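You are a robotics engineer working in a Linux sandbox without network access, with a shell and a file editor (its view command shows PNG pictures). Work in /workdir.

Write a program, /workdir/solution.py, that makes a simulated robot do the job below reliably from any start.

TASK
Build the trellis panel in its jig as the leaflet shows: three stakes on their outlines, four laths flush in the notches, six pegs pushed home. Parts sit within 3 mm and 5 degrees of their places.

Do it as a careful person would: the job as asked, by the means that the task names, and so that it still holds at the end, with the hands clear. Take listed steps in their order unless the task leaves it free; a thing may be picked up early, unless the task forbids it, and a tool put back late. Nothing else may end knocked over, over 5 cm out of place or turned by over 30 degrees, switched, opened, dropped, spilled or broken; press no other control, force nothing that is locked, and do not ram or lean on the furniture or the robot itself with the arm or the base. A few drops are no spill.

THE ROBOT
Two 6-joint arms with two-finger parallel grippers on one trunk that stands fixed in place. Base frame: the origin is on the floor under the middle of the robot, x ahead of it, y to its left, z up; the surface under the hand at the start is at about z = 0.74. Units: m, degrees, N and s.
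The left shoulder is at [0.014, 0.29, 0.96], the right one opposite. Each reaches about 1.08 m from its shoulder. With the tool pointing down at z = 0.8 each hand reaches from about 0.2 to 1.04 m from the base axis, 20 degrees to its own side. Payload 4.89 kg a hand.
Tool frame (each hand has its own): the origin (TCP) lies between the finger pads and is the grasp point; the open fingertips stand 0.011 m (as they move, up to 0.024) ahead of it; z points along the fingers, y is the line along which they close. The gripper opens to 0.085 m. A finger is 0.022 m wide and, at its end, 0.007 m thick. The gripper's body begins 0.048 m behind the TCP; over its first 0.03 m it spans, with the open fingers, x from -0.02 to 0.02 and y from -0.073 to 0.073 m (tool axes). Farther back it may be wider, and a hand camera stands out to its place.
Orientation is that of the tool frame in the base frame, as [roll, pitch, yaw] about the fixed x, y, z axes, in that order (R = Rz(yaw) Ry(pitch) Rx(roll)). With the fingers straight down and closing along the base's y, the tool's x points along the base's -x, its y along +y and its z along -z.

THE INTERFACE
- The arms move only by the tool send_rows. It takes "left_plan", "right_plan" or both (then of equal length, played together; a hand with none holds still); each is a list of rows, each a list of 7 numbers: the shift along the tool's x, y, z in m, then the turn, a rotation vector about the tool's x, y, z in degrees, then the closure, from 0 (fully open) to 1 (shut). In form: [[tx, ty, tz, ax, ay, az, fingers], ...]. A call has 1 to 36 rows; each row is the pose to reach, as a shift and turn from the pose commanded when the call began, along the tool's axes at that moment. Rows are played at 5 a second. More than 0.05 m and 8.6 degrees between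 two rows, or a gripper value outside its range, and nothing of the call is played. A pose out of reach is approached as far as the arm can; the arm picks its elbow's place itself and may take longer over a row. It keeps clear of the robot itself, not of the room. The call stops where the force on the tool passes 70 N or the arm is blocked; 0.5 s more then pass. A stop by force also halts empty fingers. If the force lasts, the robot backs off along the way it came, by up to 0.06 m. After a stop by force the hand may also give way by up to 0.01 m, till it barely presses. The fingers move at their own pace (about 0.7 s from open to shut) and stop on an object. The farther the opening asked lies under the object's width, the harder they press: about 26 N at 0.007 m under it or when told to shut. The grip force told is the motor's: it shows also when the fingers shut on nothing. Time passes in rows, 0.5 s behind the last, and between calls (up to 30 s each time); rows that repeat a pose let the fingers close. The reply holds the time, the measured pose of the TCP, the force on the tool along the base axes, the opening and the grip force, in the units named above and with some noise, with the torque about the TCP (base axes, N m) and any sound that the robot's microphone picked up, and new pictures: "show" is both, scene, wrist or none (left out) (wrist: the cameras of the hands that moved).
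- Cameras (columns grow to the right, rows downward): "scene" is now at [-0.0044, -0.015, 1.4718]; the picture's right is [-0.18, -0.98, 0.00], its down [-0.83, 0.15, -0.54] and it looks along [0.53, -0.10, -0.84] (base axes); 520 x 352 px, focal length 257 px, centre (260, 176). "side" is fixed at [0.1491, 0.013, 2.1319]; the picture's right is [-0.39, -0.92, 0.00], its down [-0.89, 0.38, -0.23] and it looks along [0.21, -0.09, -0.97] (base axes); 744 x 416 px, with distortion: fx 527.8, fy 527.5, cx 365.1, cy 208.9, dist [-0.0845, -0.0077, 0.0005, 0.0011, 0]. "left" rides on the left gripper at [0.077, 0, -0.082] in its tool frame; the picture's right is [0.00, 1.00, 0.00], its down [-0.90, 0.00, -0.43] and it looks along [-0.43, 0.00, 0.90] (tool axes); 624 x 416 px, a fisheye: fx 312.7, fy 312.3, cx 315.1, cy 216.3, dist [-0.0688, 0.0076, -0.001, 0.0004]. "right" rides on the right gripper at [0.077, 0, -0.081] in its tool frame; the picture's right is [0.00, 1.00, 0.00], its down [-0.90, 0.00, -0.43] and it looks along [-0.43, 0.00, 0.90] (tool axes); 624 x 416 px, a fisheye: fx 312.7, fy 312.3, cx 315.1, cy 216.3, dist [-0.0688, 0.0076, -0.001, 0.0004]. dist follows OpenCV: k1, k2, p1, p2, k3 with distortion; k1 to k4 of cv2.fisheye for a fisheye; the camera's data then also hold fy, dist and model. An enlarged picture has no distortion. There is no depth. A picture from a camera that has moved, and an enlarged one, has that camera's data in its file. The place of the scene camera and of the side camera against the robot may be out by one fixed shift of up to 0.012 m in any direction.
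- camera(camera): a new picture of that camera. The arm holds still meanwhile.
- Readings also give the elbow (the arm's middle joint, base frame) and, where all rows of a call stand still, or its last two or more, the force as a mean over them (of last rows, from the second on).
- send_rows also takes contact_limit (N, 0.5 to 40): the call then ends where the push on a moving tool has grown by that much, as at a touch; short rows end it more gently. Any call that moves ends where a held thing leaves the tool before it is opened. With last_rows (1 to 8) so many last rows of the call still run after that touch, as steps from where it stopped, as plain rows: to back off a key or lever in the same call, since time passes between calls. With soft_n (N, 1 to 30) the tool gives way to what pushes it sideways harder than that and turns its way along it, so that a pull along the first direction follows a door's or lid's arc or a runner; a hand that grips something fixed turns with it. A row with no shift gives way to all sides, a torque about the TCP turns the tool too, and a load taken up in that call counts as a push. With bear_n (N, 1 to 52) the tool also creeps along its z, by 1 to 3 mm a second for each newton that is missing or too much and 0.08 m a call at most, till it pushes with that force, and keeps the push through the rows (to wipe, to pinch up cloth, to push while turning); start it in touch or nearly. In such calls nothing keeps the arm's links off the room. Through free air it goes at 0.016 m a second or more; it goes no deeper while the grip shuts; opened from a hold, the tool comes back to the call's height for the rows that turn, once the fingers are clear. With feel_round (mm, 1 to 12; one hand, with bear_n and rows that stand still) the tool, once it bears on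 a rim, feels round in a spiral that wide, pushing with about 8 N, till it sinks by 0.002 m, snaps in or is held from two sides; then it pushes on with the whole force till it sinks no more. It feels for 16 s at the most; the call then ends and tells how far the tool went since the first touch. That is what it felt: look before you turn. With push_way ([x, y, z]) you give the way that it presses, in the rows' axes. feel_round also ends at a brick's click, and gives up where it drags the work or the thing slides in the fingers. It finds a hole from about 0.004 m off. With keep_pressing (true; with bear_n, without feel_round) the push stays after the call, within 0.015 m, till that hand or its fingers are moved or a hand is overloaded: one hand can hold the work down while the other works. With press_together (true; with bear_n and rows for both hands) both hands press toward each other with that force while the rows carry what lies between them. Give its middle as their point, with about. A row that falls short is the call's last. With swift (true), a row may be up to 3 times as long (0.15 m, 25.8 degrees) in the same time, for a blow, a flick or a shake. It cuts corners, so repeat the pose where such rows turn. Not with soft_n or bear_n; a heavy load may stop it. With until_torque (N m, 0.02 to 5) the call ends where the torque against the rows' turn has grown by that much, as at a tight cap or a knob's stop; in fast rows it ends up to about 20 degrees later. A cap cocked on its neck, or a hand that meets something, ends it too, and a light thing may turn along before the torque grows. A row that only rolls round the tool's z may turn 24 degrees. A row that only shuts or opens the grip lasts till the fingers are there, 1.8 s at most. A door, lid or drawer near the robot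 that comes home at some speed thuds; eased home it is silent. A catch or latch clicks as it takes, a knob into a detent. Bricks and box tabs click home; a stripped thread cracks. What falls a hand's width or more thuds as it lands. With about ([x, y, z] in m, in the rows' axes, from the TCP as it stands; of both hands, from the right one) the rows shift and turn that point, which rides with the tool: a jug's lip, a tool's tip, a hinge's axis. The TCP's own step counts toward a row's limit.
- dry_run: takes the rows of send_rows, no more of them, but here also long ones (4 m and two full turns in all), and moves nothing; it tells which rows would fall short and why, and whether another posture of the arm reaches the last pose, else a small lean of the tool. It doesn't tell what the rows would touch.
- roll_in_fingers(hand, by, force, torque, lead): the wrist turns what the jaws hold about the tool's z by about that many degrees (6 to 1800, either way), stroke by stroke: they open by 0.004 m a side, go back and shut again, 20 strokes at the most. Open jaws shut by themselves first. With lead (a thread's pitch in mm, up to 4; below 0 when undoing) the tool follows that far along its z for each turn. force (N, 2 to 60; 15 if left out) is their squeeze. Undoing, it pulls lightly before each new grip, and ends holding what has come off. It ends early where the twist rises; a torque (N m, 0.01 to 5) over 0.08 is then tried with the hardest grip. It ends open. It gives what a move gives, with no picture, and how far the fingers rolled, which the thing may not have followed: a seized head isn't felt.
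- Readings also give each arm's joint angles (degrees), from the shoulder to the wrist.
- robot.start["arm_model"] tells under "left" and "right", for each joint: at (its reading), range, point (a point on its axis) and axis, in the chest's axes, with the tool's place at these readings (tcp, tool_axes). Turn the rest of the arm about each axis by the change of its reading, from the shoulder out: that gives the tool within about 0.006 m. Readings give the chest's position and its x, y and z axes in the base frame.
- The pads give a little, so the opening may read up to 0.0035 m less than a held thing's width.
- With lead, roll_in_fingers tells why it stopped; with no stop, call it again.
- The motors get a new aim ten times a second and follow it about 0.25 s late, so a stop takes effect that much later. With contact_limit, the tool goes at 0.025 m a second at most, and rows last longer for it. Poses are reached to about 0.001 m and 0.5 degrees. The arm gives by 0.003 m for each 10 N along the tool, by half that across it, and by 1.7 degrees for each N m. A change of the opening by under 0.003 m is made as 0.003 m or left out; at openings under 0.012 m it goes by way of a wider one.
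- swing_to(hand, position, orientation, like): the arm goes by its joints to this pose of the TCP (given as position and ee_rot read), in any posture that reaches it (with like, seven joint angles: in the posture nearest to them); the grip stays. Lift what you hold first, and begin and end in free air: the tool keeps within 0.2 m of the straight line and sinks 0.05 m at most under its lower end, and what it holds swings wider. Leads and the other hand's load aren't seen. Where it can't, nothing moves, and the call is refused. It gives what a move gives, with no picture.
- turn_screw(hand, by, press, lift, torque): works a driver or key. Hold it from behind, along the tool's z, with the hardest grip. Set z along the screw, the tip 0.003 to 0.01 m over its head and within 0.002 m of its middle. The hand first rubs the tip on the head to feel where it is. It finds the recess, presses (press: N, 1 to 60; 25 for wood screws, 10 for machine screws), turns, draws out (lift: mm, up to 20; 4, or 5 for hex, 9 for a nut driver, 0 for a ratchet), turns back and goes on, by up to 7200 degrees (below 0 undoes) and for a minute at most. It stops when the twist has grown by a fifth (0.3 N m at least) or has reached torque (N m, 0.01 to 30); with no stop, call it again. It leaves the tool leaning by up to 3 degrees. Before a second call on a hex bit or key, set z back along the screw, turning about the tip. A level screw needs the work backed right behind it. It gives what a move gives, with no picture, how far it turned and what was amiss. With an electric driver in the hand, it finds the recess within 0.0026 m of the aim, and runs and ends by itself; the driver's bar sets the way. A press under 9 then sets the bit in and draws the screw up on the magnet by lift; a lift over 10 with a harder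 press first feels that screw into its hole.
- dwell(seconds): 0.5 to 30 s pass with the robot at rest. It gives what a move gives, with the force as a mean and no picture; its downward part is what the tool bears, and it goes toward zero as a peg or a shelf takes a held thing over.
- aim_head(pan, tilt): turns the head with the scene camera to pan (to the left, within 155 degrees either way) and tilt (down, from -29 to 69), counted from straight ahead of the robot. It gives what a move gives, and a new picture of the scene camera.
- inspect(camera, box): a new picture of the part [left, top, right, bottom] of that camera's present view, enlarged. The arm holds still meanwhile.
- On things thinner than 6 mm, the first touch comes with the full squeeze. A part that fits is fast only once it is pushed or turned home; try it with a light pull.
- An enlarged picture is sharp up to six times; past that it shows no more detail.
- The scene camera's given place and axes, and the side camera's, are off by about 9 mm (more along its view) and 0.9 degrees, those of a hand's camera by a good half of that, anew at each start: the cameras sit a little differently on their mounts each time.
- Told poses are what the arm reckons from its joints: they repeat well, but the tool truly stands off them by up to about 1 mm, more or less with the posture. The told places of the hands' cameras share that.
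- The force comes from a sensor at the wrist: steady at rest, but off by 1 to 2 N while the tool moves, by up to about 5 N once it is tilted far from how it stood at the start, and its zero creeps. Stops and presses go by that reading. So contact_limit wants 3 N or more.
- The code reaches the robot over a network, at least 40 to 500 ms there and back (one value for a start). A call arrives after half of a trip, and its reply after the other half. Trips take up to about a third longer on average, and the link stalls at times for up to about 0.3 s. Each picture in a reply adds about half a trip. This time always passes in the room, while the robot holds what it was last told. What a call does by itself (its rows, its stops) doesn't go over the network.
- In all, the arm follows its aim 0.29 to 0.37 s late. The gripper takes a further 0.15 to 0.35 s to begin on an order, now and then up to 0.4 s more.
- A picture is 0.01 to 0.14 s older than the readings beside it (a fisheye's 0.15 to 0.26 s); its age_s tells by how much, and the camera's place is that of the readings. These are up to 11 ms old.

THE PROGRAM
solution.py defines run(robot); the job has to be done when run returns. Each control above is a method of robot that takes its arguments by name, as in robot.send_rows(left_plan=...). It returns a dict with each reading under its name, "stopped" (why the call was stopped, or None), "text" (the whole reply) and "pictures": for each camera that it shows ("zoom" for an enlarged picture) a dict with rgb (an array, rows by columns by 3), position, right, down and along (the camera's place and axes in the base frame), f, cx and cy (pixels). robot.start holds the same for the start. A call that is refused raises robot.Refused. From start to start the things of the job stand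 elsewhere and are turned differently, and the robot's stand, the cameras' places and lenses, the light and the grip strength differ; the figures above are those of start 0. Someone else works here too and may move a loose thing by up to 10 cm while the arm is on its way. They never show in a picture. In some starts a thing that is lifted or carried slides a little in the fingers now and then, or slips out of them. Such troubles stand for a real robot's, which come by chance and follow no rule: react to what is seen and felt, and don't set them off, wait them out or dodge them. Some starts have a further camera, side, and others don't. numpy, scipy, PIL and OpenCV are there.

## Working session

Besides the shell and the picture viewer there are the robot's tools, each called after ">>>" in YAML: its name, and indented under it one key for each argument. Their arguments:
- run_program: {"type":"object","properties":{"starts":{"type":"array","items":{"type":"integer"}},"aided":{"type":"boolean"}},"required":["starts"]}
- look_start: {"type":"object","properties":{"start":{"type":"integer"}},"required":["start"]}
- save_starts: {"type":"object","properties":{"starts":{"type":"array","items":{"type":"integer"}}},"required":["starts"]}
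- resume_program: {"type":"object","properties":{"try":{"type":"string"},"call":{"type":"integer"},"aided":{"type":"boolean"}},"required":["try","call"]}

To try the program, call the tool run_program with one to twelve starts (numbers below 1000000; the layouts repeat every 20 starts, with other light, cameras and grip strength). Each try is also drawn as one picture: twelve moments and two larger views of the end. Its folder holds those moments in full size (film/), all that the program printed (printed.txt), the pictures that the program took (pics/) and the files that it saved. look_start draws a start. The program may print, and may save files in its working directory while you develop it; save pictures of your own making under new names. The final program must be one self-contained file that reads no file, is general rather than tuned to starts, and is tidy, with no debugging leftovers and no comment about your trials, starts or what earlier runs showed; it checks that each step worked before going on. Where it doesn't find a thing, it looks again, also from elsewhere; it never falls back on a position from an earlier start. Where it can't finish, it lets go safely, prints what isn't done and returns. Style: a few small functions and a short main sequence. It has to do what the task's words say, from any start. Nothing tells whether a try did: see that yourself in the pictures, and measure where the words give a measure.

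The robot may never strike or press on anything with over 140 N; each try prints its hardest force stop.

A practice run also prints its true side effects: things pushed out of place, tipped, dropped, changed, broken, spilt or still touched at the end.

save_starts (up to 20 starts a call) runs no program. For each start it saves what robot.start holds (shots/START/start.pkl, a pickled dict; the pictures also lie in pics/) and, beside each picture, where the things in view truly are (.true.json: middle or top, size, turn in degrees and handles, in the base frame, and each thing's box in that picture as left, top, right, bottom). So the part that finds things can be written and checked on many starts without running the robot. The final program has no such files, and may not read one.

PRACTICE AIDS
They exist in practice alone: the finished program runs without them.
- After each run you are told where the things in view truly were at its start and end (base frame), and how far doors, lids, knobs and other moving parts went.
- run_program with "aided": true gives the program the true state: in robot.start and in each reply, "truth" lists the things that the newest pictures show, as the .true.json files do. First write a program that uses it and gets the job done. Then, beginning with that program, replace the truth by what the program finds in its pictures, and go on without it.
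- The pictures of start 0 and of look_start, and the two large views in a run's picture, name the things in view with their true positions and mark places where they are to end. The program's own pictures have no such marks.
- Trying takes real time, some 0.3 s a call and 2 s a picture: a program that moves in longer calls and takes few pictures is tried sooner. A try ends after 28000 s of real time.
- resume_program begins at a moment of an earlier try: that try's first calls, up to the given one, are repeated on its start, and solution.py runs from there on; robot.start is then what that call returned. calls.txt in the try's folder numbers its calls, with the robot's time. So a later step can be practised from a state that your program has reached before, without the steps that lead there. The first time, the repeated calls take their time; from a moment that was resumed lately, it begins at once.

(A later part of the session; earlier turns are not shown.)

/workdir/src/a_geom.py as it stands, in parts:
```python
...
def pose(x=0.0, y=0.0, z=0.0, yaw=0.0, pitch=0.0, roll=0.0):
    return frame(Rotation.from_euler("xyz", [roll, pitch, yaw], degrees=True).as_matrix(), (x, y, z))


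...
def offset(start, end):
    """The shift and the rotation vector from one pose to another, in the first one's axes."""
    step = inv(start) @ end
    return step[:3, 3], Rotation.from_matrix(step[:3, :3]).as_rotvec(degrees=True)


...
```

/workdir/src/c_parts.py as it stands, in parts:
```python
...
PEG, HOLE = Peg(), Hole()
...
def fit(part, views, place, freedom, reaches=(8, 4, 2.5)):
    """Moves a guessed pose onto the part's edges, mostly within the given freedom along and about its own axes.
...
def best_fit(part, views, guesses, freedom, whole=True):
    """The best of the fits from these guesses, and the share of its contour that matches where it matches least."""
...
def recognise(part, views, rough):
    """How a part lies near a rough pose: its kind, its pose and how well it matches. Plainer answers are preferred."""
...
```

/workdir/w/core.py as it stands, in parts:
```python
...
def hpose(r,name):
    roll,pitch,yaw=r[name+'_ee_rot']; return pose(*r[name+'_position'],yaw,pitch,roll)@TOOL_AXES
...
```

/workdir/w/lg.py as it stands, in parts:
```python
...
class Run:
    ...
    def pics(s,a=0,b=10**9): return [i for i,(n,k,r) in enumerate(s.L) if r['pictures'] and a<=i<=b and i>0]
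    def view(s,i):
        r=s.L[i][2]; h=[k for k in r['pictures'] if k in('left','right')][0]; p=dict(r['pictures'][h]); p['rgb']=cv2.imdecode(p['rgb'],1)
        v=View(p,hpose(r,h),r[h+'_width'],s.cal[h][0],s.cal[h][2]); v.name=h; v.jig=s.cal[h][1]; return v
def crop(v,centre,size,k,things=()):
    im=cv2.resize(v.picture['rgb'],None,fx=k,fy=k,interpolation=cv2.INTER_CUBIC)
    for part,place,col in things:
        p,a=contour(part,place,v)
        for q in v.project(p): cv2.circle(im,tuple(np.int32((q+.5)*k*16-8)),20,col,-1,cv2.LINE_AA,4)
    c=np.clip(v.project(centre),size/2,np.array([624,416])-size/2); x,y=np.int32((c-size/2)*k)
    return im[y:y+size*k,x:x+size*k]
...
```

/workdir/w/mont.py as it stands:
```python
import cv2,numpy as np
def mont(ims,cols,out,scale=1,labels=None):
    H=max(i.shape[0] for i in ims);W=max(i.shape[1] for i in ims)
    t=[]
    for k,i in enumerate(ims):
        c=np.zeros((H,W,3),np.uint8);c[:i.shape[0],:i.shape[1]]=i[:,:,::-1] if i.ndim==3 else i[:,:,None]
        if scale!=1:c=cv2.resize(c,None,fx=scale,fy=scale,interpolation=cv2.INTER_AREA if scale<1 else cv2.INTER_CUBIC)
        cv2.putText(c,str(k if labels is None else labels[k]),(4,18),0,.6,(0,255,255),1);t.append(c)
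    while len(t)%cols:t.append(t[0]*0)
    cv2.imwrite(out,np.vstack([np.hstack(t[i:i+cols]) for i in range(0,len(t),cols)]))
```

```bash
cd /workdir && cat src/f_plan.py
```

```text
# ---------------------------------------------------------------- planning a move

Plan = namedtuple("Plan", "cost find hand grip opening target")
NO_PLAN = Plan(np.inf, *[None] * 5)
CLEAN, BEARABLE = 6, 30


def blocked(cell, views, place, points):
    """The area, in squares of 4 mm, where the hand's points may meet something; endless where they surely do."""
    points = apply(pose(z=0.002) @ place, points)
    points = points[points[:, 2] < TABLE + 0.045]
    if np.any(points[:, 2] < cell.known_floor(points)):
        return np.inf
    return len(np.unique(points[points[:, 2] < cell.floor(views, points), :2] // 0.004, axis=0))


def strain(hand, place):
    return 0.004 * abs(heading(place)) + 15 * max(0.07 - hand.margin(place), 0) + 1 - place[2, 2]


def pick_options(cell, find):
    """The ways to take a part, the cheapest first. Grips like one that has failed there cost more."""
    part, place, views = find
    tried = [grip for spot, grip in cell.failed_grips if same_spot(part, place, spot)]
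    options = []
    for grip, cost in part.grips(place):
        for other in tried:
            cost += 12 if norm(offset(other, grip)[0]) < 0.012 and abs(other[:3, 1] @ grip[:3, 1]) > 0.9 else 4
        width = 2 * abs(apply(inv(grip) @ place, part.corners)[:, 1]).max()
        for opening, tightness in ((round(width + 0.012, 3), 0), (round(width + 0.005, 3), 1)):
            points = hand_points(opening)
            total = cost + tightness + blocked(cell, views, grip, points)
            options += [Plan(total + strain(hand, grip), find, hand, grip, opening, None)
                        for hand in cell.hands if total < BEARABLE and cell.allows(hand, grip, points)]
    return sorted(options, key=lambda option: option.cost)


def plan_move(cell, find, targets, target_views=()):
    """The cheapest way to take a part to one of the poses that targets gives for a hand.

    A peg may be let go of when it is half way into its hole.
    """
    points, best = hand_points(find.part.width + 0.008), NO_PLAN
    short = pose(z=0.007 if find.part is PEG and not target_views else 0)
    for option in pick_options(cell, find):
        for target in targets(option.hand) if option.cost < best.cost else ():
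            goal = target @ inv(find.place) @ option.grip
            cost = option.cost + strain(option.hand, goal) if goal[2, 2] > 0.8 else np.inf
            if cost < best.cost and cell.allows(option.hand, goal, points):
                if not blocked(cell, target_views, short @ goal, points):
                    best = option._replace(cost=cost, target=target)
    return best


def plan_turn(cell, find):
    """The cheapest way to hold up a stick that lies on another face, so that the other hand can turn and put it back."""
    part, place, views = find
    points, plans = hand_points(0.032), [NO_PLAN]
    for option in pick_options(cell, find) if place[2, 3] < TABLE + 0.01 and part.roll % 90 == 0 else ():
        side, landing = np.sign(option.hand.shoulder[1]), option.grip @ pose(-2 * part.hold)
        meeting = pose(cell.jig[0, 3] - 0.15, 0, TABLE + 0.08, roll=-45 * side) @ pose(z=0.019)
        shown = meeting @ inv(option.grip) @ place
        top = (shown @ pose(roll=part.roll))[:3, 2]
        if top @ (0, -side, 1) > -0.5 and cell.allows(cell.other(option.hand), landing, points):
            plans.append(option._replace(cost=option.cost + 2 * blocked(cell, views, landing, points), target=shown))
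    return min(plans, key=lambda plan: plan.cost)


def plan_onward(cell, find, seat):
    """The cheapest way to take a part to its seat, or to turn it if it has to be turned first."""
    if find.part.roll:
        return plan_turn(cell, find)
    return plan_move(cell, find, lambda hand: [hand.jig @ seat @ pose(yaw=yaw) for yaw in find.part.turns])


def plan_aside(cell, find, seat=None):
    """The cheapest way to put a part on bare mat in front of the jig, so that it can go on to its seat from there."""
    part, front = find.part, np.array([cell.jig[0, 3] - 0.17, 0, TABLE])
    views = [cell.look_down(front - (0.04, 0, 0), 0.36)]
    attitude = np.eye(4) if find.place[2, 2] > 0.7 else frame(find.place[:3, :3], 0)
    attitude[2, 3] = 0.0005 - apply(attitude, part.corners)[:, 2].min()
    room = lattice(*[np.arange(-half, half, 0.008) for half in part.extent + 0.022]).reshape(-1, 3)

    def suits(target):
        free = cell.floor(views, apply(target, room)).max() < TABLE + 0.001
        return free and (seat is None or part.roll % 90 or plan_onward(cell, Find(part, target, views), seat).cost < CLEAN)

    for back, aside in itertools.product((0, -0.05, 0.025, -0.025, -0.1, -0.15), (0, -0.07, 0.07, -0.14, 0.14)):
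        targets = list(filter(suits, (pose(*front + (back, aside, 0), yaw) @ attitude for yaw in range(0, 360, 30))))
        plan = plan_move(cell, find, lambda hand: targets, views) if targets else NO_PLAN
        if plan is not NO_PLAN:
            return plan
    return NO_PLAN


def choose(cell, part, seat):
    """The loose part to go on with: one that has fallen on the jig or can go straight in, else the freest."""
    finds = []
    for find in cell.finds(part):
        if cell.reaches_jig(part, find.place) or plan_onward(cell, find, seat).cost < CLEAN:
            return find
        finds.append(find)
    if not finds:
        cell.vain_searches += 1
        raise Failed(f"no loose {part.name} was found")
    return min(finds, key=lambda find: (pick_options(cell, find) + [NO_PLAN])[0].cost)
```

```bash
cd /workdir && cat src/g_job.py src/dev.py src/dev2.py
```

```text
# ---------------------------------------------------------------- handling a part

AIM_SHIFTS = ((0, 0), (0, 0), (0.0012, 0), (-0.0012, 0), (0, 0.0012), (0, -0.0012))


def pick(cell, plan):
    """Takes the part after a last look; gives its pose in the hand."""
    hand, (part, place, views) = plan.hand, plan.find
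    cell.travel(hand, pose(z=0.05) @ plan.grip)
    hand.set_fingers(plan.opening)
    view = hand.look()
    match = fit(part, [view], place, (0.002, 0.002, 0.002, 2, 2, 2), (6, 3, 2))[2].mean()
    note("hover", match)
    if match < 0.5:
        raise Failed(f"the {part.name} is no longer where it was")
    refined = fit(part, [view, *views], place, (0.002, 0.002, 0.0005, 0.1, 0.1, 1), (4, 2))[0]
    grip = refined @ inv(place) @ plan.grip
    hand.settle(pose(z=0.02) @ grip)
    if hand.feel(grip, step=0.003) > 0.004:
        raise Failed(f"the {hand.name} hand meets something above the {part.name}")
    held = inv(hand.pose) @ refined
    hand.set_fingers(0)
    note("grip", (grip[2, 3] - hand.pose[2, 3]) * 1000, hand.opening, hand.reply[hand.name + "_grasp_force"])
    hand.check_grip(part)
    hand.rise(0.02, 0.007)
    return held


def bring(cell, plan, held, height):
    plan.hand.check_grip(plan.find.part)
    cell.travel(plan.hand, pose(z=height) @ plan.target @ inv(held), apply(held, plan.find.part.corners))


def put_down(cell, plan, held):
    bring(cell, plan, held, 0.02)
    plan.hand.feel(plan.target @ inv(held), 3, 0.002)
    plan.hand.check_grip(plan.find.part)


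def line_up(hand, part, held, target):
    """Sees how the part lies in the fingers and where a peg's hole is; gives both poses.

    One picture tells little about distance, so the least movement that explains it is taken.
    """
    view, play = hand.look(), part.play_in_hand
    hand.check_grip(part)
    fits = [best_fit(part, [view], [hand.pose @ pose(x, 0, z) @ held], play, whole=False)
            for x in (0, -0.005, 0.005) for z in (0, -0.004)]
    place, match = max(fits, key=lambda found: found[1] - 0.05 * norm(offset(hand.pose @ held, found[0])[0] / play[:3]))
    note("in hand", offset(hand.pose @ held, place)[0] * 1000, offset(hand.pose @ held, place)[1], match)
    if match < 0.5:
        raise Failed(f"the {part.name} has shifted in the fingers")
    if part is PEG:
        hole, _, hits = fit(HOLE, [view], target, (0.003, 0.003, 0.0001, 0.1, 0.1, 0.1), (6, 3, 2))
        note("hole", (hole - target)[:3, 3] * 1000, hits.mean())
        target = hole if hits.mean() > 0.6 else target
    return inv(hand.pose) @ place, target


def insert(cell, plan, held):
    """Lowers the held part into its seat. A stick that catches is rubbed round; a part that misses is aimed anew."""
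    hand, part = plan.hand, plan.find.part
    for shift in AIM_SHIFTS:
        bring(cell, plan, held, 0.035)
        held, target = line_up(hand, part, held, plan.target)
        goal = pose(*shift) @ target @ inv(held)
        hand.settle(pose(z=part.depth + 0.004) @ goal)
        height = hand.feel(goal, 6, 0.001)
        note("lowered", offset(goal, hand.pose)[0] * 1000)
        if part is not PEG and height > 0.002:
            hand.play([pose(*step) @ hand.pose for step in circle(0.001, count=8)] * 2 + [hand.pose] * 3, bear_n=12)
            height = hand.pose[2, 3] - goal[2, 3]
            note("rubbed", offset(goal, hand.pose)[0] * 1000)
        hand.check_grip(part)
        if height < part.depth - 0.004:
            return
        hand.rise(0.015)
    raise Failed(f"the {part.name} doesn't go into its place")


def hand_over(cell, plan, held):
    """Passes the stick to the other hand, which grips its next pair of faces and puts it back where it lay."""
    giver, taker, part = plan.hand, cell.other(plan.hand), plan.find.part
    bring(cell, plan, held, 0)
    giver.settle(plan.target @ inv(held))
    giver.check_grip(part)
    _, y, z = apply(held, (0, 0, part.extent[2] / 2 - 0.004))
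    quarter = pose(-2 * part.hold, y, z, roll=np.copysign(90, giver.shoulder[1])) @ pose(z=0.019)
    grip = taker.jig @ inv(giver.jig) @ giver.pose @ quarter
    try:
        taker.set_fingers(0.045)
        taker.move(grip @ pose(z=0.07))
        taker.settle(grip @ pose(z=0.03))
        taker.move(grip, 0.003, contact_limit=4)
        taker.set_fingers(0)
        note("taken over", offset(grip, taker.pose)[0] * 1000, taker.opening, taker.reply[taker.name + "_ft_force"])
    finally:
        cell.active = taker if taker.holds() else giver
        free = cell.other(cell.active)
        free.set_fingers(0.045)
        free.move(free.pose @ pose(z=0.07), 0.02)
        free.move(free.home)
    held = pose(2 * part.hold) @ held if cell.active is taker else held
    put_down(cell, plan._replace(hand=cell.active, target=plan.find.place), held)


def carry(cell, plan, finish):
    """Takes a part, finishes with it as given and lets go. If that fails, the part is put back where it lay."""
    held = None
    try:
        held = pick(cell, plan)
        finish(cell, plan, held)
    except Failed:
        cell.failed_grips.append((plan.find.place, plan.grip))
        if held is not None and plan.hand.holds():
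            put_down(cell, plan._replace(target=plan.find.place), held)
        raise
    finally:
        cell.last_seen, hand = plan.find.place[:3, 3], cell.active
        hand.set_fingers(min(hand.opening + 0.008, plan.opening))
        hand.rise(0.04)


def poise(cell, spot, views=()):
    """Brings shut fingertips over the point that spot gives for a hand; gives the hand and its pose at a touch."""
    points, hands = hand_points(0), sorted(cell.hands, key=lambda hand: hand is not cell.active)
    stances = itertools.product((0, -20, 20), (0, 0.004, -0.004), (0, 0.008, -0.008), (0, 90, -90), hands)
    options = [(hand, pose(*spot(hand), 0, lean) @ pose(yaw=yaw) @ pose(x, y, fingertip(0)))
               for lean, y, x, yaw, hand in stances]
    costs = [blocked(cell, views, goal, points) if cell.allows(hand, goal, points) else np.inf for hand, goal in options]
    if min(costs) == np.inf:
        raise Failed("neither hand gets at the part")
    hand, goal = options[np.argmin(costs)]
    cell.travel(hand, pose(z=0.03) @ goal)
    hand.set_fingers(0)
    hand.settle(pose(z=0.015) @ goal)
    return hand, goal


def press_home(cell, part, seat):
    """Presses on the part's top, and checks by the fingertips' height that the part is there and fully down."""
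    for along in part.press_points:
        hand, goal = poise(cell, lambda hand: apply(hand.jig @ seat, (along, 0, part.extent[2])))
        for push in (8, 20, 40):
            height = hand.feel(goal, push, 0.004 + 0.0003 * push)
            note("pressed", push, height * 1000, hand.reply[hand.name + "_ft_force"][2])
            if height < 0.0015:
                break
        hand.rise(0.025)
        if not -0.004 < height < 0.002:
            raise Failed(f"the {part.name}'s top is {1000 * height:+.0f} mm from its place")


def drag(cell, find):
    """Draws a part that can't be gripped where it lies, under the shut fingertips, to where there is more room."""
    part, place, views = find
    body, fingers = apply(place, part.corners), hand_points(part.width + 0.012)
    fingers = apply(min(part.grips(place), key=lambda grip: grip[1])[0], fingers[fingers[:, 2] < 0])
    room = np.vstack([body + step for step in circle(0.012, count=8)])
    spot = np.r_[apply(place, (part.hold, 0, 0))[:2], body[:, 2].max()]
    hand, goal = poise(cell, lambda hand: spot, views)

    def crowding(move):
        halfway = (body + apply(move, body)) / 2
        ground = sum(cell.floor(views, points).mean() for points in (halfway, apply(move, room), apply(move, fingers)))
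        return ground + (not cell.allows(hand, move @ goal, hand_points(0)))

    shifts = np.vstack([circle(radius, count=12) for radius in (0.005, 0.012, 0.025)])
    move = min((pose(*spot + shift, yaw) @ pose(*-spot) for yaw in part.twists for shift in shifts), key=crowding)
    note("drag", (apply(move, spot) - spot) * 1000, heading(move))
    if hand.feel(goal, 4, 0.004) < 0.004:
        hand.move(move @ hand.pose, 0.003, bear_n=6)
    hand.rise(0.025)
    cell.failed_grips.clear()


# ---------------------------------------------------------------- the job

STEPS = [*((STAKE, pose(0, v, 0.008)) for v in ROWS),
         *((DRILLED_LATH, pose(u, 0, 0.008, 90)) for u in DRILLED),
         *((LONG_LATH, pose(u, 0, 0.008, 90)) for u in NOTCHES if u not in DRILLED),
         *((PEG, pose(u, v, 0.022)) for u in DRILLED for v in ROWS)]


def work_toward(cell, part, seat):
    """Seats a part, or else makes the one move that has to come first. Gives whether the part is home."""
    cell.survey()
    intruder = part is not PEG and cell.intruder(part, seat)
    find = intruder or choose(cell, part, seat)
    direct = NO_PLAN if intruder else plan_onward(cell, find, seat)
    aside = NO_PLAN if direct.cost < CLEAN else plan_aside(cell, find, None if intruder else seat)
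    note("plans", *[f"{k}:{p.cost:.1f},{p.hand.name},{heading(p.grip):.0f},{p.grip[2, 2]:.2f},{p.opening}" for k, p in (("direct", direct), ("aside", aside)) if p.hand])
    if min(direct.cost, aside.cost) >= BEARABLE:
        drag(cell, find)
    elif direct.cost >= min(aside.cost + CLEAN, BEARABLE):
        carry(cell, aside, put_down)
        cell.last_seen = aside.target[:3, 3]
    elif find.part.roll:
        carry(cell, direct, hand_over)
    else:
        carry(cell, direct, insert)
        press_home(cell, part, seat)
        return True
    return False


def build_in(cell, part, seat):
    for _ in range(12):
        try:
            if work_toward(cell, part, seat):
                return cell.record(part, seat)
        except Failed as trouble:
            print(f"{part.name}: {trouble}")
            note("FAILED", trouble)
            if cell.vain_searches > 2:
                break
    raise Failed(f"a {part.name} could not be built in")


def come_out(cell):
    """The long laths and pegs that neither look nor feel as if they were still in place."""
    cell.survey()
    aslant = cell.look_from(cell.active, *(aimed(cell.jig[:3, 3], 0.33, 0, 0, roll) for roll in (25, -25)))
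    for built in [built for built in cell.built if built.part in (LONG_LATH, PEG)]:
        if not all(built.part.shows_at(view, cell.jig @ built.seat) for view in (cell.overview, aslant)):
            try:
                note("doubt", built.part.name)
                press_home(cell, built.part, built.seat)
            except Failed as trouble:
                print(f"{built.part.name}: {trouble}")
                yield built


def make_good(cell):
    """Checks the finished panel, and builds in anew what has come out."""
    for _ in range(4):
        built = next(come_out(cell), None)
        if built is None:
            return
        cell.forget(built)
        build_in(cell, built.part, built.seat)
    raise Failed("parts keep coming out")


def run(robot):
    cell = Cell(robot)
    try:
        cell.get_bearings()
        for part, seat in STEPS:
            build_in(cell, part, seat)
        make_good(cell)
        print("The panel is built.")
    except Failed as trouble:
        missing = [part.name for part, seat in STEPS if not any(seat is built.seat for built in cell.built)]
        print(f"Stopped, as {trouble}. Not in place: {', '.join(missing)}.")
    with contextlib.suppress(Failed):
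        cell.park()


import pickle as _pk, time as _tm
np.set_printoptions(precision=2, suppress=True, linewidth=170)
class _Rec:
    def __init__(s, robot):
        s.robot = robot; s.start = robot.start; s.Refused = robot.Refused; s.log = []; s.add('start', {}, robot.start)
    def add(s, n, kw, r):
        q = dict(r); q['pictures'] = {c: {k: (cv2.imencode('.png', v)[1] if k == 'rgb' else v) for k, v in p.items()} for c, p in r.get('pictures', {}).items()}
        s.log.append((n, kw, q))
    def __getattr__(s, n):
        def f(**kw):
            r = getattr(s.robot, n)(**kw); s.add(n, kw, r)
            if r.get('stopped') and 'as much as was asked' not in r['stopped']: note('!!stop', r['stopped'][:150])
            if 'sound' in r['text'] or 'heard' in r['text']: note('!!sound', [l for l in r['text'].split('\n') if 'sound' in l or 'heard' in l])
            return r
        return f
_NOTES = open('notes.txt', 'w')
def note(*a):
    print(len(REC.log) - 1, *[round(float(x), 3) if isinstance(x, (float, np.floating)) else x[:50] if isinstance(x, str) and 'as was asked' in x else x for x in a], file=_NOTES, flush=True)
_run = run
_init = Cell.__init__
def _keep(s, robot):
    global CELL
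    CELL = s; _init(s, robot)
Cell.__init__ = _keep
def run(robot):
    global REC
    REC = rec = _Rec(robot)
    try: _run(rec)
    finally:
        _pk.dump(rec.log, open('log.pkl', 'wb'))
        _pk.dump({h.name: (h.mount, h.jig, h.mat_colour) for h in CELL.hands} | {'leaflet': CELL.leaflet}, open('cal.pkl', 'wb'))
        note('end', rec.log[-1][2].get('clock'))


import pickle as _pk, time as _tm
np.set_printoptions(precision=2, suppress=True, linewidth=170)
class _Rec:
    def __init__(s, robot):
        s.robot = robot; s.start = robot.start; s.Refused = robot.Refused; s.log = []; s.add('start', {}, robot.start)
    def add(s, n, kw, r):
        q = dict(r); q['pictures'] = {c: {k: (cv2.imencode('.png', v)[1] if k == 'rgb' else v) for k, v in p.items()} for c, p in r.get('pictures', {}).items()}
        s.log.append((n, kw, q))
    def __getattr__(s, n):
        def f(**kw):
            r = getattr(s.robot, n)(**kw); s.add(n, kw, r)
            if r.get('stopped') and 'as much as was asked' not in r['stopped']: note('!!stop', r['stopped'][:150])
            if 'sound' in r['text'] or 'heard' in r['text']: note('!!sound', [l for l in r['text'].split('\n') if 'sound' in l or 'heard' in l])
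            return r
        return f
_NOTES = open('notes.txt', 'w')
def note(*a):
    print(len(REC.log) - 1, *[round(float(x), 3) if isinstance(x, (float, np.floating)) else x[:50] if isinstance(x, str) and 'as was asked' in x else x for x in a], file=_NOTES, flush=True)
_run = run
_init = Cell.__init__
def _keep(s, robot):
    global CELL
    CELL = s; _init(s, robot)
Cell.__init__ = _keep
def run(robot):
    global REC
    REC = rec = _Rec(robot)
    try: _run(rec)
    finally:
        _pk.dump(rec.log, open('log.pkl', 'wb'))
        _pk.dump({h.name: (h.mount, h.jig, h.mat_colour) for h in CELL.hands} | {'leaflet': CELL.leaflet}, open('cal.pkl', 'wb'))
        note('end', rec.log[-1][2].get('clock'))
_bring, _dropped = bring, set()
def bring(cell, plan, held, height):
    rng = np.random.default_rng(int(cell.jig[0, 3] * 1e6) + len(cell.built))
    if len(cell.built) not in _dropped and rng.random() < 0.45 and height > 0.03:
        _dropped.add(len(cell.built))
        hand = plan.hand
        path = hand.path(hand.pose, plan.target @ inv(held), 0.01)
        spot = path[int(len(path) * rng.uniform(0.3, 0.99))] @ pose(roll=rng.uniform(-25, 25))
        load = apply(held, plan.find.part.corners)
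        spot = pose(z=TABLE + 0.056 - apply(spot, np.vstack([load, hand_points(WIDE)]))[:, 2].min()) @ spot
        if cell.allows(hand, spot, hand_points(WIDE)):
            cell.travel(hand, spot, load)
            hand.set_fingers(0.045)
            note("!!DROP", plan.find.part.name, offset(cell.jig, hand.pose @ held)[0] * 1000)
            raise Failed("dropped for the test")
    _bring(cell, plan, held, height)
```

```bash
cd /workdir && ls && ls w runs 2>/dev/null | head -80; cat mkgo.py ed.py w/lg.py w/sm.py w/cl.py w/v3.py
```

```text
__pycache__
ed.py
mk.sh
mkgo.py
mkres.py
pics
runs
shots
solution.py
src
src_v1
src_v2
src_v3
src_v4
start0
w
x
runs:
002_start0
003_start0
004_start0
005_start0
005_start1
005_start2
005_start3
005_start4
005_start5
005_start6
005_start7
005_start8
005_start9
006_start11
006_start12
006_start13
006_start15
006_start18
006_start19
007_start12
008_start0
009_start0
009_start1
009_start2
009_start3
009_start4
009_start8
010_start1
011_start0
011_start1
011_start11
011_start18
011_start5
011_start7
012_start7
013_start7
014_start7
015_start7
016_start7
017_start7
018_start7
019_start21
019_start23
019_start24
019_start26
019_start27
019_start28
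019_start31
019_start32
019_start33
019_start35
019_start37
019_start39
020_start21
021_start21
022_start21
023_start21
024_start21
025_start21
026_start21
027_start21
028_start21
029_start21
030_start21
031_start40
031_start42
031_start49
031_start50
031_start54
031_start56
032_start49
033_start54
034_start54
035_start38
035_start44
035_start57
035_start60
035_start62
035_start69
"""mkgo.py RUN CALL BUILT COUNT [overview call]: go on with the job from a call of a run"""
import sys,os,pickle,numpy as np
sys.path.insert(0,'w')
from lg import *
run,call,built,count=sys.argv[1],*map(int,sys.argv[2:5]); R=Run(run)
hand=[int('right_plan' in k) for n,k,r in R.L[:call+1] if k][-1]; before=None
c=mkcell(R); goal=c.near(c.nearest_hand(c.jig[:3,3]),aimed(c.jig[:3,3],0.38,0,10))
O=[k for k in R.pics(0,call) if norm(hpose(R.L[k][2],c.nearest_hand(c.jig[:3,3]).name)-goal)<.02]
k=int(sys.argv[5]) if len(sys.argv)>5 else O[-1]; v=R.view(k); print('overviews',O[-3:],'hand',hand)
pic={a:(np.asarray(b).tolist() if not isinstance(b,str) else b) for a,b in v.picture.items() if a!='rgb'}; pic['rgb']=cv2.imencode('.jpg',v.picture['rgb'],[1,97])[1].tobytes()
before=pickle.dumps({'pic':pic,'hand':int(v.name=='right'),'pose':v.hand_pose.tolist(),'w':v.opening})
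open('x/tmp.py','w').write(f'HAND,BUILT,COUNT,BEFORE={hand},{built},{count},{before!r}\n'+open('x/go.py').read())
os.system(f'python mkres.py {R.dir.split("/")[-1]} {call} x/tmp.py')
def sub(f,a,b,n=1):
    s=open('/workdir/src/'+f).read(); assert s.count(a)>=1,(f,a); assert n==0 or s.count(a)==n,(f,a,s.count(a)); open('/workdir/src/'+f,'w').write(s.replace(a,b))
def cut(f,a,b,new):
    s=open('/workdir/src/'+f).read(); i=s.index(a); j=s.index(b,i) if b else len(s); open('/workdir/src/'+f,'w').write(s[:i]+new+s[j:])
import pickle,cv2,numpy as np,glob
def log(run):
    f=glob.glob(f'/workdir/runs/{run}*/log.pkl')[0] if '/' not in run else run
    L=pickle.load(open(f,'rb'))
    for n,kw,r in L:
        for p in r['pictures'].values():
            p['rgb']=cv2.imdecode(p['rgb'],1)
    return L
import os
from core import *
from mont import mont
class Run:
    def __init__(s,run):
        s.dir=glob.glob(f'/workdir/runs/{run}')[0] if '_' in run else glob.glob(f'/workdir/runs/{run}*')[0]
        s.L=pickle.load(open(s.dir+'/log.pkl','rb')); s.cal=pickle.load(open(s.dir+'/cal.pkl','rb'))
    def pics(s,a=0,b=10**9): return [i for i,(n,k,r) in enumerate(s.L) if r['pictures'] and a<=i<=b and i>0]
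    def view(s,i):
        r=s.L[i][2]; h=[k for k in r['pictures'] if k in('left','right')][0]; p=dict(r['pictures'][h]); p['rgb']=cv2.imdecode(p['rgb'],1)
        v=View(p,hpose(r,h),r[h+'_width'],s.cal[h][0],s.cal[h][2]); v.name=h; v.jig=s.cal[h][1]; return v
def crop(v,centre,size,k,things=()):
    im=cv2.resize(v.picture['rgb'],None,fx=k,fy=k,interpolation=cv2.INTER_CUBIC)
    for part,place,col in things:
        p,a=contour(part,place,v)
        for q in v.project(p): cv2.circle(im,tuple(np.int32((q+.5)*k*16-8)),20,col,-1,cv2.LINE_AA,4)
    c=np.clip(v.project(centre),size/2,np.array([624,416])-size/2); x,y=np.int32((c-size/2)*k)
    return im[y:y+size*k,x:x+size*k]
class _Fake:
    def __init__(s,start): s.start=start
def mkcell(R,built=0):
    s0=R.L[0][2]
    if 'left' not in s0['pictures'] or 'right' not in s0['pictures'] or 'arm_model' not in s0: s0=pickle.load(open(sorted(glob.glob('/workdir/runs/0[1-9]*_'+R.dir.split('_')[-1]+'/log.pkl'))[0],'rb'))[0][2]
    c=Cell(_Fake(s0))
    for h in c.hands: h.mount,h.jig,h.mat_colour=R.cal[h.name]
    c.leaflet=R.cal['leaflet']; c.built=[Built(p,s,None) for p,s in STEPS[:built]]
    return c
import sys,glob,re
for d in sorted(glob.glob(f'/workdir/runs/{sys.argv[1]}_start*'),key=lambda d:int(d.split('start')[1])):
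    N=[l.rstrip() for l in open(d+'/notes.txt')]
    ev=[l[:110] for l in N if re.search(r'FAILED|!!|drag|doubt',l)]
    nums=lambda l:[float(x) for x in re.findall(r'-?\d+\.\d*',l)]
    big=[l[:80] for l in N if ' in hand' in l and (max(map(abs,nums(l)[:3]))>2.5 or max(map(abs,nums(l)[3:6]))>3 or nums(l)[6]<0.75)]
    hi=[l for l in N if 'pressed' in l and 'pressed 8' not in l]
    print(d.split('/')[-1],N[-1],'aside',sum('aside' in l for l in N),'rub',sum('rubbed' in l for l in N),'ins',sum('lowered' in l for l in N),'exam',sum('examined' in l for l in N),'cal',[nums(l)[4] for l in N if 'calibrated' in l])
    for l in sorted(ev+big+hi,key=lambda l:int(l.split()[0]))[:int(sys.argv[2]) if len(sys.argv)>2 else 8]: print('    ',l)
from lg import *
import sys
R=Run(sys.argv[1])
for i in range(int(sys.argv[2]),int(sys.argv[3])+1):
    n,kw,r=R.L[i]; h='left' if 'left_plan' in kw else 'right'; P=hpose(r,h)
    print(i,h[0],len(kw[h+'_plan']),kw.get('contact_limit',''),'P' if r['pictures'] else '',np.round(P[:3,3]*1000,1),'hd',round(heading(P)),'z',P[:3,2],r[h+'_width'],r[h+'_ft_force'],*((r[h+'_wrist_torque'],np.round(r[h+'_joint angles']),r[h+'_elbow']) if len(sys.argv)>4 else ()),(r['stopped'] or '')[11:18])
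from lg import *
import sys
# run:call:x,y,z:size
ims=[];lab=[]
for a in sys.argv[1:]:
    run,i,c,size,*n=a.split(':'); R=Run(run.replace('_','_start')); size=int(size)
    for k in R.pics(0,int(i))[-int(n[0]) if n else -1:]:
        ims.append(cv2.resize(crop(R.view(k),np.array(c.split(','),float)/1000,size,4),(450,450),interpolation=cv2.INTER_AREA)); lab.append(f'{run}:{k}')
mont(ims,4,'a.png',1,lab)
```

```bash
cd /workdir && python w/sm.py 035 40 | cut -c1-140
```

```text
035_start38 912 end 2369.8 aside 1 rub 1 ins 13 exam 31 cal [0.743, 0.742]
     235 !!DROP drilled lath [69.09 42.52 55.46]
     237 FAILED dropped for the test
     324 !!DROP drilled lath [311.03   1.71  53.96]
     326 FAILED dropped for the test
     434 !!DROP long lath [80.16  7.42 57.37]
     436 FAILED dropped for the test
     526 FAILED no loose long lath was found
     861 !!DROP peg [39.75 73.58 63.85]
     863 FAILED dropped for the test
035_start44 674 end 2256.3 aside 0 rub 0 ins 6 exam 36 cal [0.755, 0.488, 0.752]
     309 !!DROP drilled lath [214.75   0.27  53.02]
     311 FAILED dropped for the test
     442 !!DROP long lath [25.22 17.61 55.75]
     444 FAILED dropped for the test
     496 FAILED no loose long lath was found
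     568 FAILED no loose long lath was found
     673 FAILED no loose long lath was found
035_start57 1209 end 2715.6 aside 1 rub 1 ins 12 exam 79 cal [0.754, 0.732]
     232 !!DROP drilled lath [50.8  76.01 57.32]
     234 FAILED dropped for the test
     310 !!DROP drilled lath [108.06  15.18  54.18]
     312 FAILED dropped for the test
     574 !!DROP peg [-194.36  122.37   64.06]
     576 FAILED dropped for the test
     821 !!DROP peg [86.41 75.74 63.39]
     822 !!sound ['heard: thud, thud']
     823 FAILED dropped for the test
     950 FAILED no loose peg was found
     1092 FAILED no loose peg was found
     1208 FAILED no loose peg was found
035_start60 1900 end 5334.1 aside 8 rub 1 ins 12 exam 132 cal [0.751, 0.752]
     73 !!DROP stake [ 3.98 23.56 54.73]
     75 FAILED dropped for the test
     148 !!DROP stake [-7.69 40.59 53.4 ]
     150 FAILED dropped for the test
     446 !!DROP drilled lath [219.96  89.91  52.36]
     448 FAILED dropped for the test
     579 !!stop stopped in row 2 (left hand): the held thing left the tool; the commanded pose is now the measured 
     581 FAILED stopped in row 2 (left hand): the held thing left the tool
     779 !!DROP peg [ 57.39 -48.91  66.12]
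     781 FAILED dropped for the test
     802 FAILED the left hand meets something above the peg
     825 FAILED the left hand meets something above the peg
     848 FAILED the left hand meets something above the peg
     869 drag [0. 5. 0.] -40.0
     895 FAILED the left hand meets something above the peg
     918 FAILED the left hand meets something above the peg
     941 FAILED the left hand meets something above the peg
     962 drag [2.5  4.33 0.  ] -40.0
     1060 !!DROP peg [-69.79   4.1   63.91]
     1062 FAILED dropped for the test
     1081 drag [  0. -12.   0.] -40.0
     1104 drag [  0. -12.   0.] -40.0
     1127 drag [  0. -12.   0.] -40.0
     1150 drag [  0. -12.   0.] -40.0
     1330 FAILED no loose peg was found
     1495 drag [  0. -12.   0.] -40.0
     1628 FAILED neither hand gets at the part
     1755 FAILED no loose peg was found
     1899 FAILED no loose peg was found
035_start62 1148 end 2492.1 aside 4 rub 1 ins 13 exam 47 cal [0.761, 0.752]
     74 !!DROP stake [  0.55 -47.58  52.46]
     76 FAILED dropped for the test
     150 !!DROP stake [ 2.77 24.77 55.86]
     152 FAILED dropped for the test
     401 !!DROP long lath [-69.68   0.13  54.67]
     403 FAILED dropped for the test
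     701 !!DROP peg [-176.12   38.77   63.94]
     703 FAILED dropped for the test
     1099 !!DROP peg [27.29 78.08 63.69]
     1101 FAILED dropped for the test
035_start69 1438 end 3686.4 aside 11 rub 1 ins 13 exam 52 cal [0.733, 0.745]
     69 drag [25.  0.  0.] -0.0
     97 !!DROP stake [40.45 72.66 53.43]
     99 FAILED dropped for the test
     180 !!DROP stake [10.2  59.47 54.66]
     182 FAILED dropped for the test
     577 !!DROP long lath [-44.66   0.01  51.09]
     579 FAILED dropped for the test
     652 !!DROP long lath [12.66  0.72 57.89]
     654 FAILED dropped for the test
     1023 !!DROP peg [41.43 36.46 65.  ]
     1025 FAILED dropped for the test
     1045 drag [-10.39   6.     0.  ] -0.0
     1071 FAILED the left hand meets something above the peg
     1094 FAILED the left hand meets something above the peg
     1117 FAILED the left hand meets something above the peg
     1138 drag [-4.33  2.5   0.  ] -40.0
     1164 FAILED the left hand meets something above the peg
     1187 FAILED the left hand meets something above the peg
     1210 FAILED the left hand meets something above the peg
     1231 drag [2.5  4.33 0.  ] -40.0
035_start74 1437 end 3288.7 aside 2 rub 1 ins 14 exam 87 cal [0.757, 0.751]
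     72 !!stop stopped in row 3 (right hand): the held thing left the tool; the commanded pose is now the measured 
     74 FAILED stopped in row 3 (right hand): the held thing left the tool
     150 !!DROP stake [ 1.65 28.28 51.52]
     152 FAILED dropped for the test
     279 !!stop stopped in row 1 (left hand): the held thing left the tool; the commanded pose is now the measured 
     281 FAILED stopped in row 1 (left hand): the held thing left the tool
     458 in hand [ 0.59  0.28 -0.12] [0.   1.4  0.21] 0.705
     509 !!DROP peg [-160.16  -30.29   63.84]
     511 FAILED dropped for the test
     531 drag [ -0. -25.   0.] -40.0
     876 !!DROP peg [ 25.28 125.76  60.22]
     878 FAILED dropped for the test
     977 in hand [ 2.88  0.36 -0.64] [-1.02  1.53 -0.02] 1.0
     993 FAILED the peg's top is -5 mm from its place
     1045 doubt peg
     1185 FAILED no loose peg was found
     1324 FAILED no loose peg was found
     1436 FAILED no loose peg was found
035_start76 591 end 2107.6 aside 0 rub 1 ins 4 exam 43 cal [0.757, 0.741]
     289 !!DROP drilled lath [243.35  -0.83  58.51]
     291 FAILED dropped for the test
     388 FAILED no loose drilled lath was found
     481 FAILED no loose drilled lath was found
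     590 FAILED no loose drilled lath was found
```

```bash
cd /workdir && cat w/t18.py w/core.py x/go.py mkres.py | cut -c1-200 | head -120; df -h /workdir | tail -1; du -sh runs
```

```text
from t16 import *
for run,i,part,r in C+[('49',219,STAKE,(471.5,-76.4,87.5))]:
    R=Run('031_start'+run); V=[R.view(k) for k in R.pics(0,i)[-3:]]; r=r or (482,-87,160); t=time.time()
    k,pl,mt=recognise(part,V,pose(r[0]/1000,r[1]/1000,.748,r[2])); c=mkcell(R,{STAKE:1,DRILLED_LATH:4,LONG_LATH:5}[part]); o=pick_options(c,Find(k,pl,V))
    print(run,i,k.roll,pl[:3,3]*1000,pl[2,:3],'%.2f %.0fs'%(mt,time.time()-t),[round(x.cost,1) for x in o[:2]])
import glob
for _f in sorted(glob.glob('/workdir/src/[a-g]_*.py')): exec(compile(open(_f).read(),_f,'exec'))
np.set_printoptions(precision=2, suppress=True, linewidth=170)
def hpose(r,name):
    roll,pitch,yaw=r[name+'_ee_rot']; return pose(*r[name+'_position'],yaw,pitch,roll)@TOOL_AXES
def note(*a): pass
def exp(cell):
    cell.active = cell.hands[HAND]
    cell.built = [Built(p, s, None) for p, s in STEPS[:BUILT]]
    if BEFORE is not None:
        d = _pk.loads(BEFORE); d['pic']['rgb'] = cv2.imdecode(np.frombuffer(d['pic']['rgb'], np.uint8), 1)
        h = cell.hands[d['hand']]; cell.as_built = View(d['pic'], np.array(d['pose']), d['w'], h.mount, h.mat_colour)
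    try:
        for part, seat in STEPS[BUILT:BUILT + COUNT]:
            build_in(cell, part, seat)
        if BUILT + COUNT >= 13: make_good(cell)
    except Failed as t: print('STOP', t)
    cell.park()
"""mkres.py RUN CALL SCRIPT : solution.py that restores the calibration of RUN and runs SCRIPT's exp(cell)"""
import sys,pickle,glob,numpy as np
run,call,script=sys.argv[1],int(sys.argv[2]),sys.argv[3]
d='/workdir/runs/'+run
L=pickle.load(open(d+'/log.pkl','rb')); cal=pickle.load(open(d+'/cal.pkl','rb'))
s0=L[0][2]
if len(sys.argv)>4: s0=pickle.load(open('/workdir/runs/'+sys.argv[4]+'/log.pkl','rb'))[0][2]
clos={h:([0.0]+[k[h+'_plan'][-1][6] for n,k,r in L[:call+1] if k.get(h+'_plan')])[-1] for h in('left','right')}
tl=lambda a: None if a is None else np.asarray(a).tolist()
base={'arm_model':s0['arm_model'],'chest position':s0['chest position']}
pics={h:{k:(tl(v) if not isinstance(v,str) else v) for k,v in s0['pictures'][h].items() if k in('right','down','along','position')} for h in('left','right')}
src=''.join(open(f).read() for f in sorted(glob.glob('/workdir/src/[a-g]_*.py')))+open('/workdir/src/dev.py').read()
src+=f'''
def _run(robot):
    robot.start = dict(robot.start) | {base!r} | {{'pictures': {pics!r}}}
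    cell = Cell(robot)
    cal = {({h:[tl(x) for x in cal[h]] for h in('left','right')})!r}
    for hand in cell.hands:
        hand.mount, hand.jig, hand.mat_colour = map(np.array, cal[hand.name]); hand.closure = {clos!r}[hand.name]
    cell.leaflet = np.array({tl(cal['leaflet'])!r})
    exp(cell)
'''+open(script).read()
open('/workdir/solution.py','w').write(src)
/dev/vda        252G  9.3G   72G  12% /
7.8G	runs
```

```bash
cd /workdir && awk '$1>=876 && $1<=1100' runs/035_start74/notes.txt | cut -c1-150 | head -60; cd w; python cl.py 035_start74 968 995
```

```text
876 !!DROP peg [ 25.28 125.76  60.22]
878 FAILED dropped for the test
889 examined peg [530.13 -15.69 754.  ] [527.55 -17.37 747.21] -130.15 [-1. -0. -0.] 0 0.943
903 examined peg [561.4  -73.57 754.  ] [574.06 -85.33 765.45] 171.058 [-0.53  0.23  0.82] 0 0.354
913 examined peg [561.46 -54.7  754.  ] [570.35 -41.31 765.96] -179.644 [-0.52 -0.01  0.85] 0 0.195
922 examined peg [740.56   4.29 754.  ] [721.13  -3.89 760.92] 0.399 [-0. -0.  1.] 0 0.125
930 examined peg [738.21  18.62 754.  ] [718.4   24.66 764.85] 1.991 [-1.   0.  -0.1] 0 0.256
932 plans aside:0.6,left,50,1.00,0.026
936 hover 0.955
942 grip -0.746 0.014 36.4
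960 examined peg [480.02  -1.47 754.  ] [477.93   0.29 746.91] 79.69 [-1. -0. -0.] 0 0.987
960 plans direct:5.8,left,80,0.53,0.026
965 hover 1.0
971 grip -0.419 0.014 37.2
977 in hand [ 2.88  0.36 -0.64] [-1.02  1.53 -0.02] 1.0
977 hole [-0.01 -0.63 -0.01] 0.8
982 lowered [4.89 0.07 6.02]
992 pressed 8 -4.695 3.7
993 FAILED the peg's top is -5 mm from its place
1003 examined peg [682.12 103.78 754.  ] [680.16 100.83 759.25] 0.502 [ 0.15 -0.13 -0.98] 0 0.42
1009 examined peg [562.12  84.28 754.  ] [564.67  81.93 775.  ] 168.789 [-1.    0.    0.01] 0 0.774
1009 plans direct:2.7,right,169,0.53,0.026
1014 hover 1.0
1017 grip 0.077 0.014 36.9
1023 in hand [0.6  0.18 0.35] [-0.44  1.93  0.01] 0.829
1023 hole [-0.98 -1.12 -0.01] 1.0
1028 lowered [4.8  0.14 7.15]
1038 pressed 8 -0.18 2.4
1045 doubt peg
1052 pressed 8 -5.995 -0.1
1063 examined peg [684.06 104.74 754.  ] [684.96 101.05 761.01] 0.097 [ 0. -0.  1.] 0 0.238
1077 examined peg [561.52 -53.8  754.  ] [569.69 -43.32 766.9 ] -176.627 [-0.53 -0.09  0.84] 0 0.184
1090 examined peg [556.2    3.19 754.  ] [571.94 -18.   761.11] -93.192 [-0.93 -0.01 -0.36] 0 0.169
1100 examined peg [740.84   3.3  754.  ] [722.21  -5.23 760.92] 0.783 [-0.  0.  1.] 0 0.108
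968 l 3   [480.1  11.5 783.9] hd 80 z [0.15 0.83 0.53] 0.0256 [-0.8, -0.5, -5.9] 
969 l 3   [480.   11.7 782.5] hd 80 z [0.15 0.83 0.53] 0.0256 [-0.2, -0.4, -5.3] 
970 l 7 4.0  [480.2  11.7 763.5] hd 80 z [0.15 0.83 0.53] 0.0256 [-0.6, -0.6, -5.7] 
971 l 3   [480.2  11.7 763.4] hd 80 z [0.15 0.83 0.53] 0.0136 [-0.5, -0.3, -5.6] 
972 l 3   [480.   11.8 782.9] hd 80 z [0.15 0.83 0.53] 0.0136 [-0.6, -0.6, -5.5] 
973 l 2   [480.2  12.  818.9] hd 80 z [0.15 0.83 0.53] 0.0136 [-0.2, -0.5, -5.8] 
974 l 24   [567.2  81.7 828.4] hd 3 z [-0.48 -0.03  0.88] 0.0136 [-0.7, 0.3, 2.7] 
975 l 2   [571.3  85.  826.8] hd 0 z [-0.54 -0.01  0.84] 0.0136 [-0.1, 0.3, 2.3] 
976 l 1   [571.2  85.1 821.6] hd 0 z [-0.54 -0.    0.84] 0.0136 [0.1, 0.6, 3.0] 
977 l 2  P [571.2  85.1 821.6] hd 0 z [-0.54 -0.    0.84] 0.0136 [0.1, 0.5, 2.9] 
978 l 3   [567.9  82.9 803.8] hd 0 z [-0.55 -0.02  0.83] 0.0136 [0.6, 0.6, 2.8] 
979 l 3   [567.8  83.  803.8] hd 0 z [-0.56 -0.01  0.83] 0.0136 [1.3, 0.8, 2.3] 
980 l 3   [567.9  83.1 804.7] hd 0 z [-0.56 -0.01  0.83] 0.0136 [1.0, 0.5, 2.0] 
981 l 3   [568.6  83.7 804. ] hd 0 z [-0.56 -0.02  0.83] 0.0136 [1.2, 0.6, 2.9] 
982 l 13 6  [568.7  83.2 793.9] hd 1 z [-0.56 -0.03  0.83] 0.0136 [1.2, 0.6, 4.9] row 11 
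983 l 3   [568.6  83.2 793.9] hd 1 z [-0.56 -0.03  0.83] 0.0212 [0.3, 0.7, 3.3] 
984 l 5   [568.6  83.8 834.4] hd 1 z [-0.56 -0.03  0.83] 0.0212 [-0.4, 0.4, 2.4] 
985 l 1   [568.8  83.7 837.3] hd 1 z [-0.56 -0.03  0.83] 0.0212 [0.4, 0.7, 2.5] 
986 l 6   [587.8  84.9 834.6] hd 0 z [0.01 0.01 1.  ] 0.0212 [0.5, 0.8, -1.0] 
987 l 3   [587.8  84.8 834.8] hd 0 z [0.01 0.01 1.  ] 0.0 [0.5, 0.8, -0.9] 
988 l 3   [587.6  84.6 820.5] hd 0 z [-0.  0.  1.] 0.0 [1.2, 0.4, -0.3] 
989 l 3   [588.5  84.7 819.7] hd 0 z [-0.   -0.01  1.  ] 0.0 [0.7, 0.1, 0.3] 
990 l 3   [587.5  84.6 819.8] hd 0 z [-0.    0.01  1.  ] 0.0 [0.7, 0.2, -0.7] 
991 l 3   [587.5  84.5 819.8] hd 0 z [-0.   -0.01  1.  ] 0.0 [0.8, -0.2, -0.4] 
992 l 15 8  [588.5  84.3 800.2] hd 0 z [ 0.01 -0.    1.  ] 0.0 [0.3, 1.1, 3.7] 
993 l 3   [589.1  84.6 825.2] hd 1 z [ 0.01 -0.    1.  ] 0.0 [1.0, 0.3, -1.3] 
994 l 1   [589.2  84.5 834.7] hd 1 z [ 0.01 -0.    1.  ] 0.0 [0.9, 0.5, -1.3] 
995 l 7   [ 699.7    9.5 1038.1] hd 0 z [0.18 0.   0.98] 0.0 [1.0, 0.3, -1.7] 
```

```bash
cd /workdir/w && cat > t20.py <<'E'
from lg import *
R=Run('035_start74')
V=[R.view(k) for k in R.pics(0,960)[-4:]]; print(R.pics(940,1040))
V=[R.view(k) for k in R.pics(943,960)]
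for v in V: print(v.hand_pose[:3,3])
kind,place,m=recognise(PEG,V[1:4],pose(.480,-.0015,.754)); print(place,m)
h=R.view(965); refined=fit(PEG,[h,*V[1:4]],place,(0.002, 0.002, 0.0005, 0.1, 0.1, 1), (4, 2))[0]
held=inv(hpose(R.L[970][2],'left'))@refined; print(held)
v=R.view(977); play=PEG.play_in_hand; F=[]
for x in (0,-.005,.005):
  for z in (0,-.004):
    p,m=best_fit(PEG,[v],[v.hand_pose@pose(x,0,z)@held],play,whole=False); F.append(p); o=offset(v.hand_pose@held,p); print(x,z,o[0]*1000,o[1],m)
ims=[crop(h,refined[:3,3],90,5,[(PEG,refined,(0,255,0))]),crop(v,F[0][:3,3],90,5,[(PEG,v.hand_pose@held,(255,0,0))]),crop(v,F[0][:3,3],90,5,[(PEG,F[0],(0,255,0))]),crop(v,F[0][:3,3],90,5)]
mont(ims,4,'a.png',1,list('abcd'))
E
python t20.py
```

```text
[953, 956, 958, 960, 965, 977, 997, 999, 1001, 1003, 1005, 1007, 1009, 1014, 1023]
[0.7  0.01 1.04]
[0.48 0.01 0.85]
[ 0.49 -0.    0.85]
[ 0.48 -0.01  0.85]
[[-0.   -0.98  0.18  0.48]
 [-0.    0.18  0.98  0.  ]
 [-1.   -0.   -0.    0.75]
 [ 0.    0.    0.    1.  ]] 0.9871794871794872
[[ 0.84 -0.    0.54  0.01]
 [-0.    1.    0.    0.  ]
 [-0.54 -0.    0.84 -0.02]
 [ 0.    0.    0.    1.  ]]
0 0 [ 0.83  0.58 -0.01] [-1.77 -0.6  -0.01] 0.868421052631579
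0 -0.004 [ 2.88  0.36 -0.64] [-1.02  1.53 -0.02] 1.0
-0.005 0 [-4.73 -0.74 -4.25] [-0.51  0.79 -0.01] 0.3783783783783784
-0.005 -0.004 [-1.75  0.86 -5.2 ] [1.26 0.8  0.  ] 0.3783783783783784
0.005 0 [ 3.18  0.31 -0.68] [-0.84  2.46  0.  ] 1.0
0.005 -0.004 [ 5.3   0.11 -1.45] [-0.16  3.91  0.01] 1.0
```

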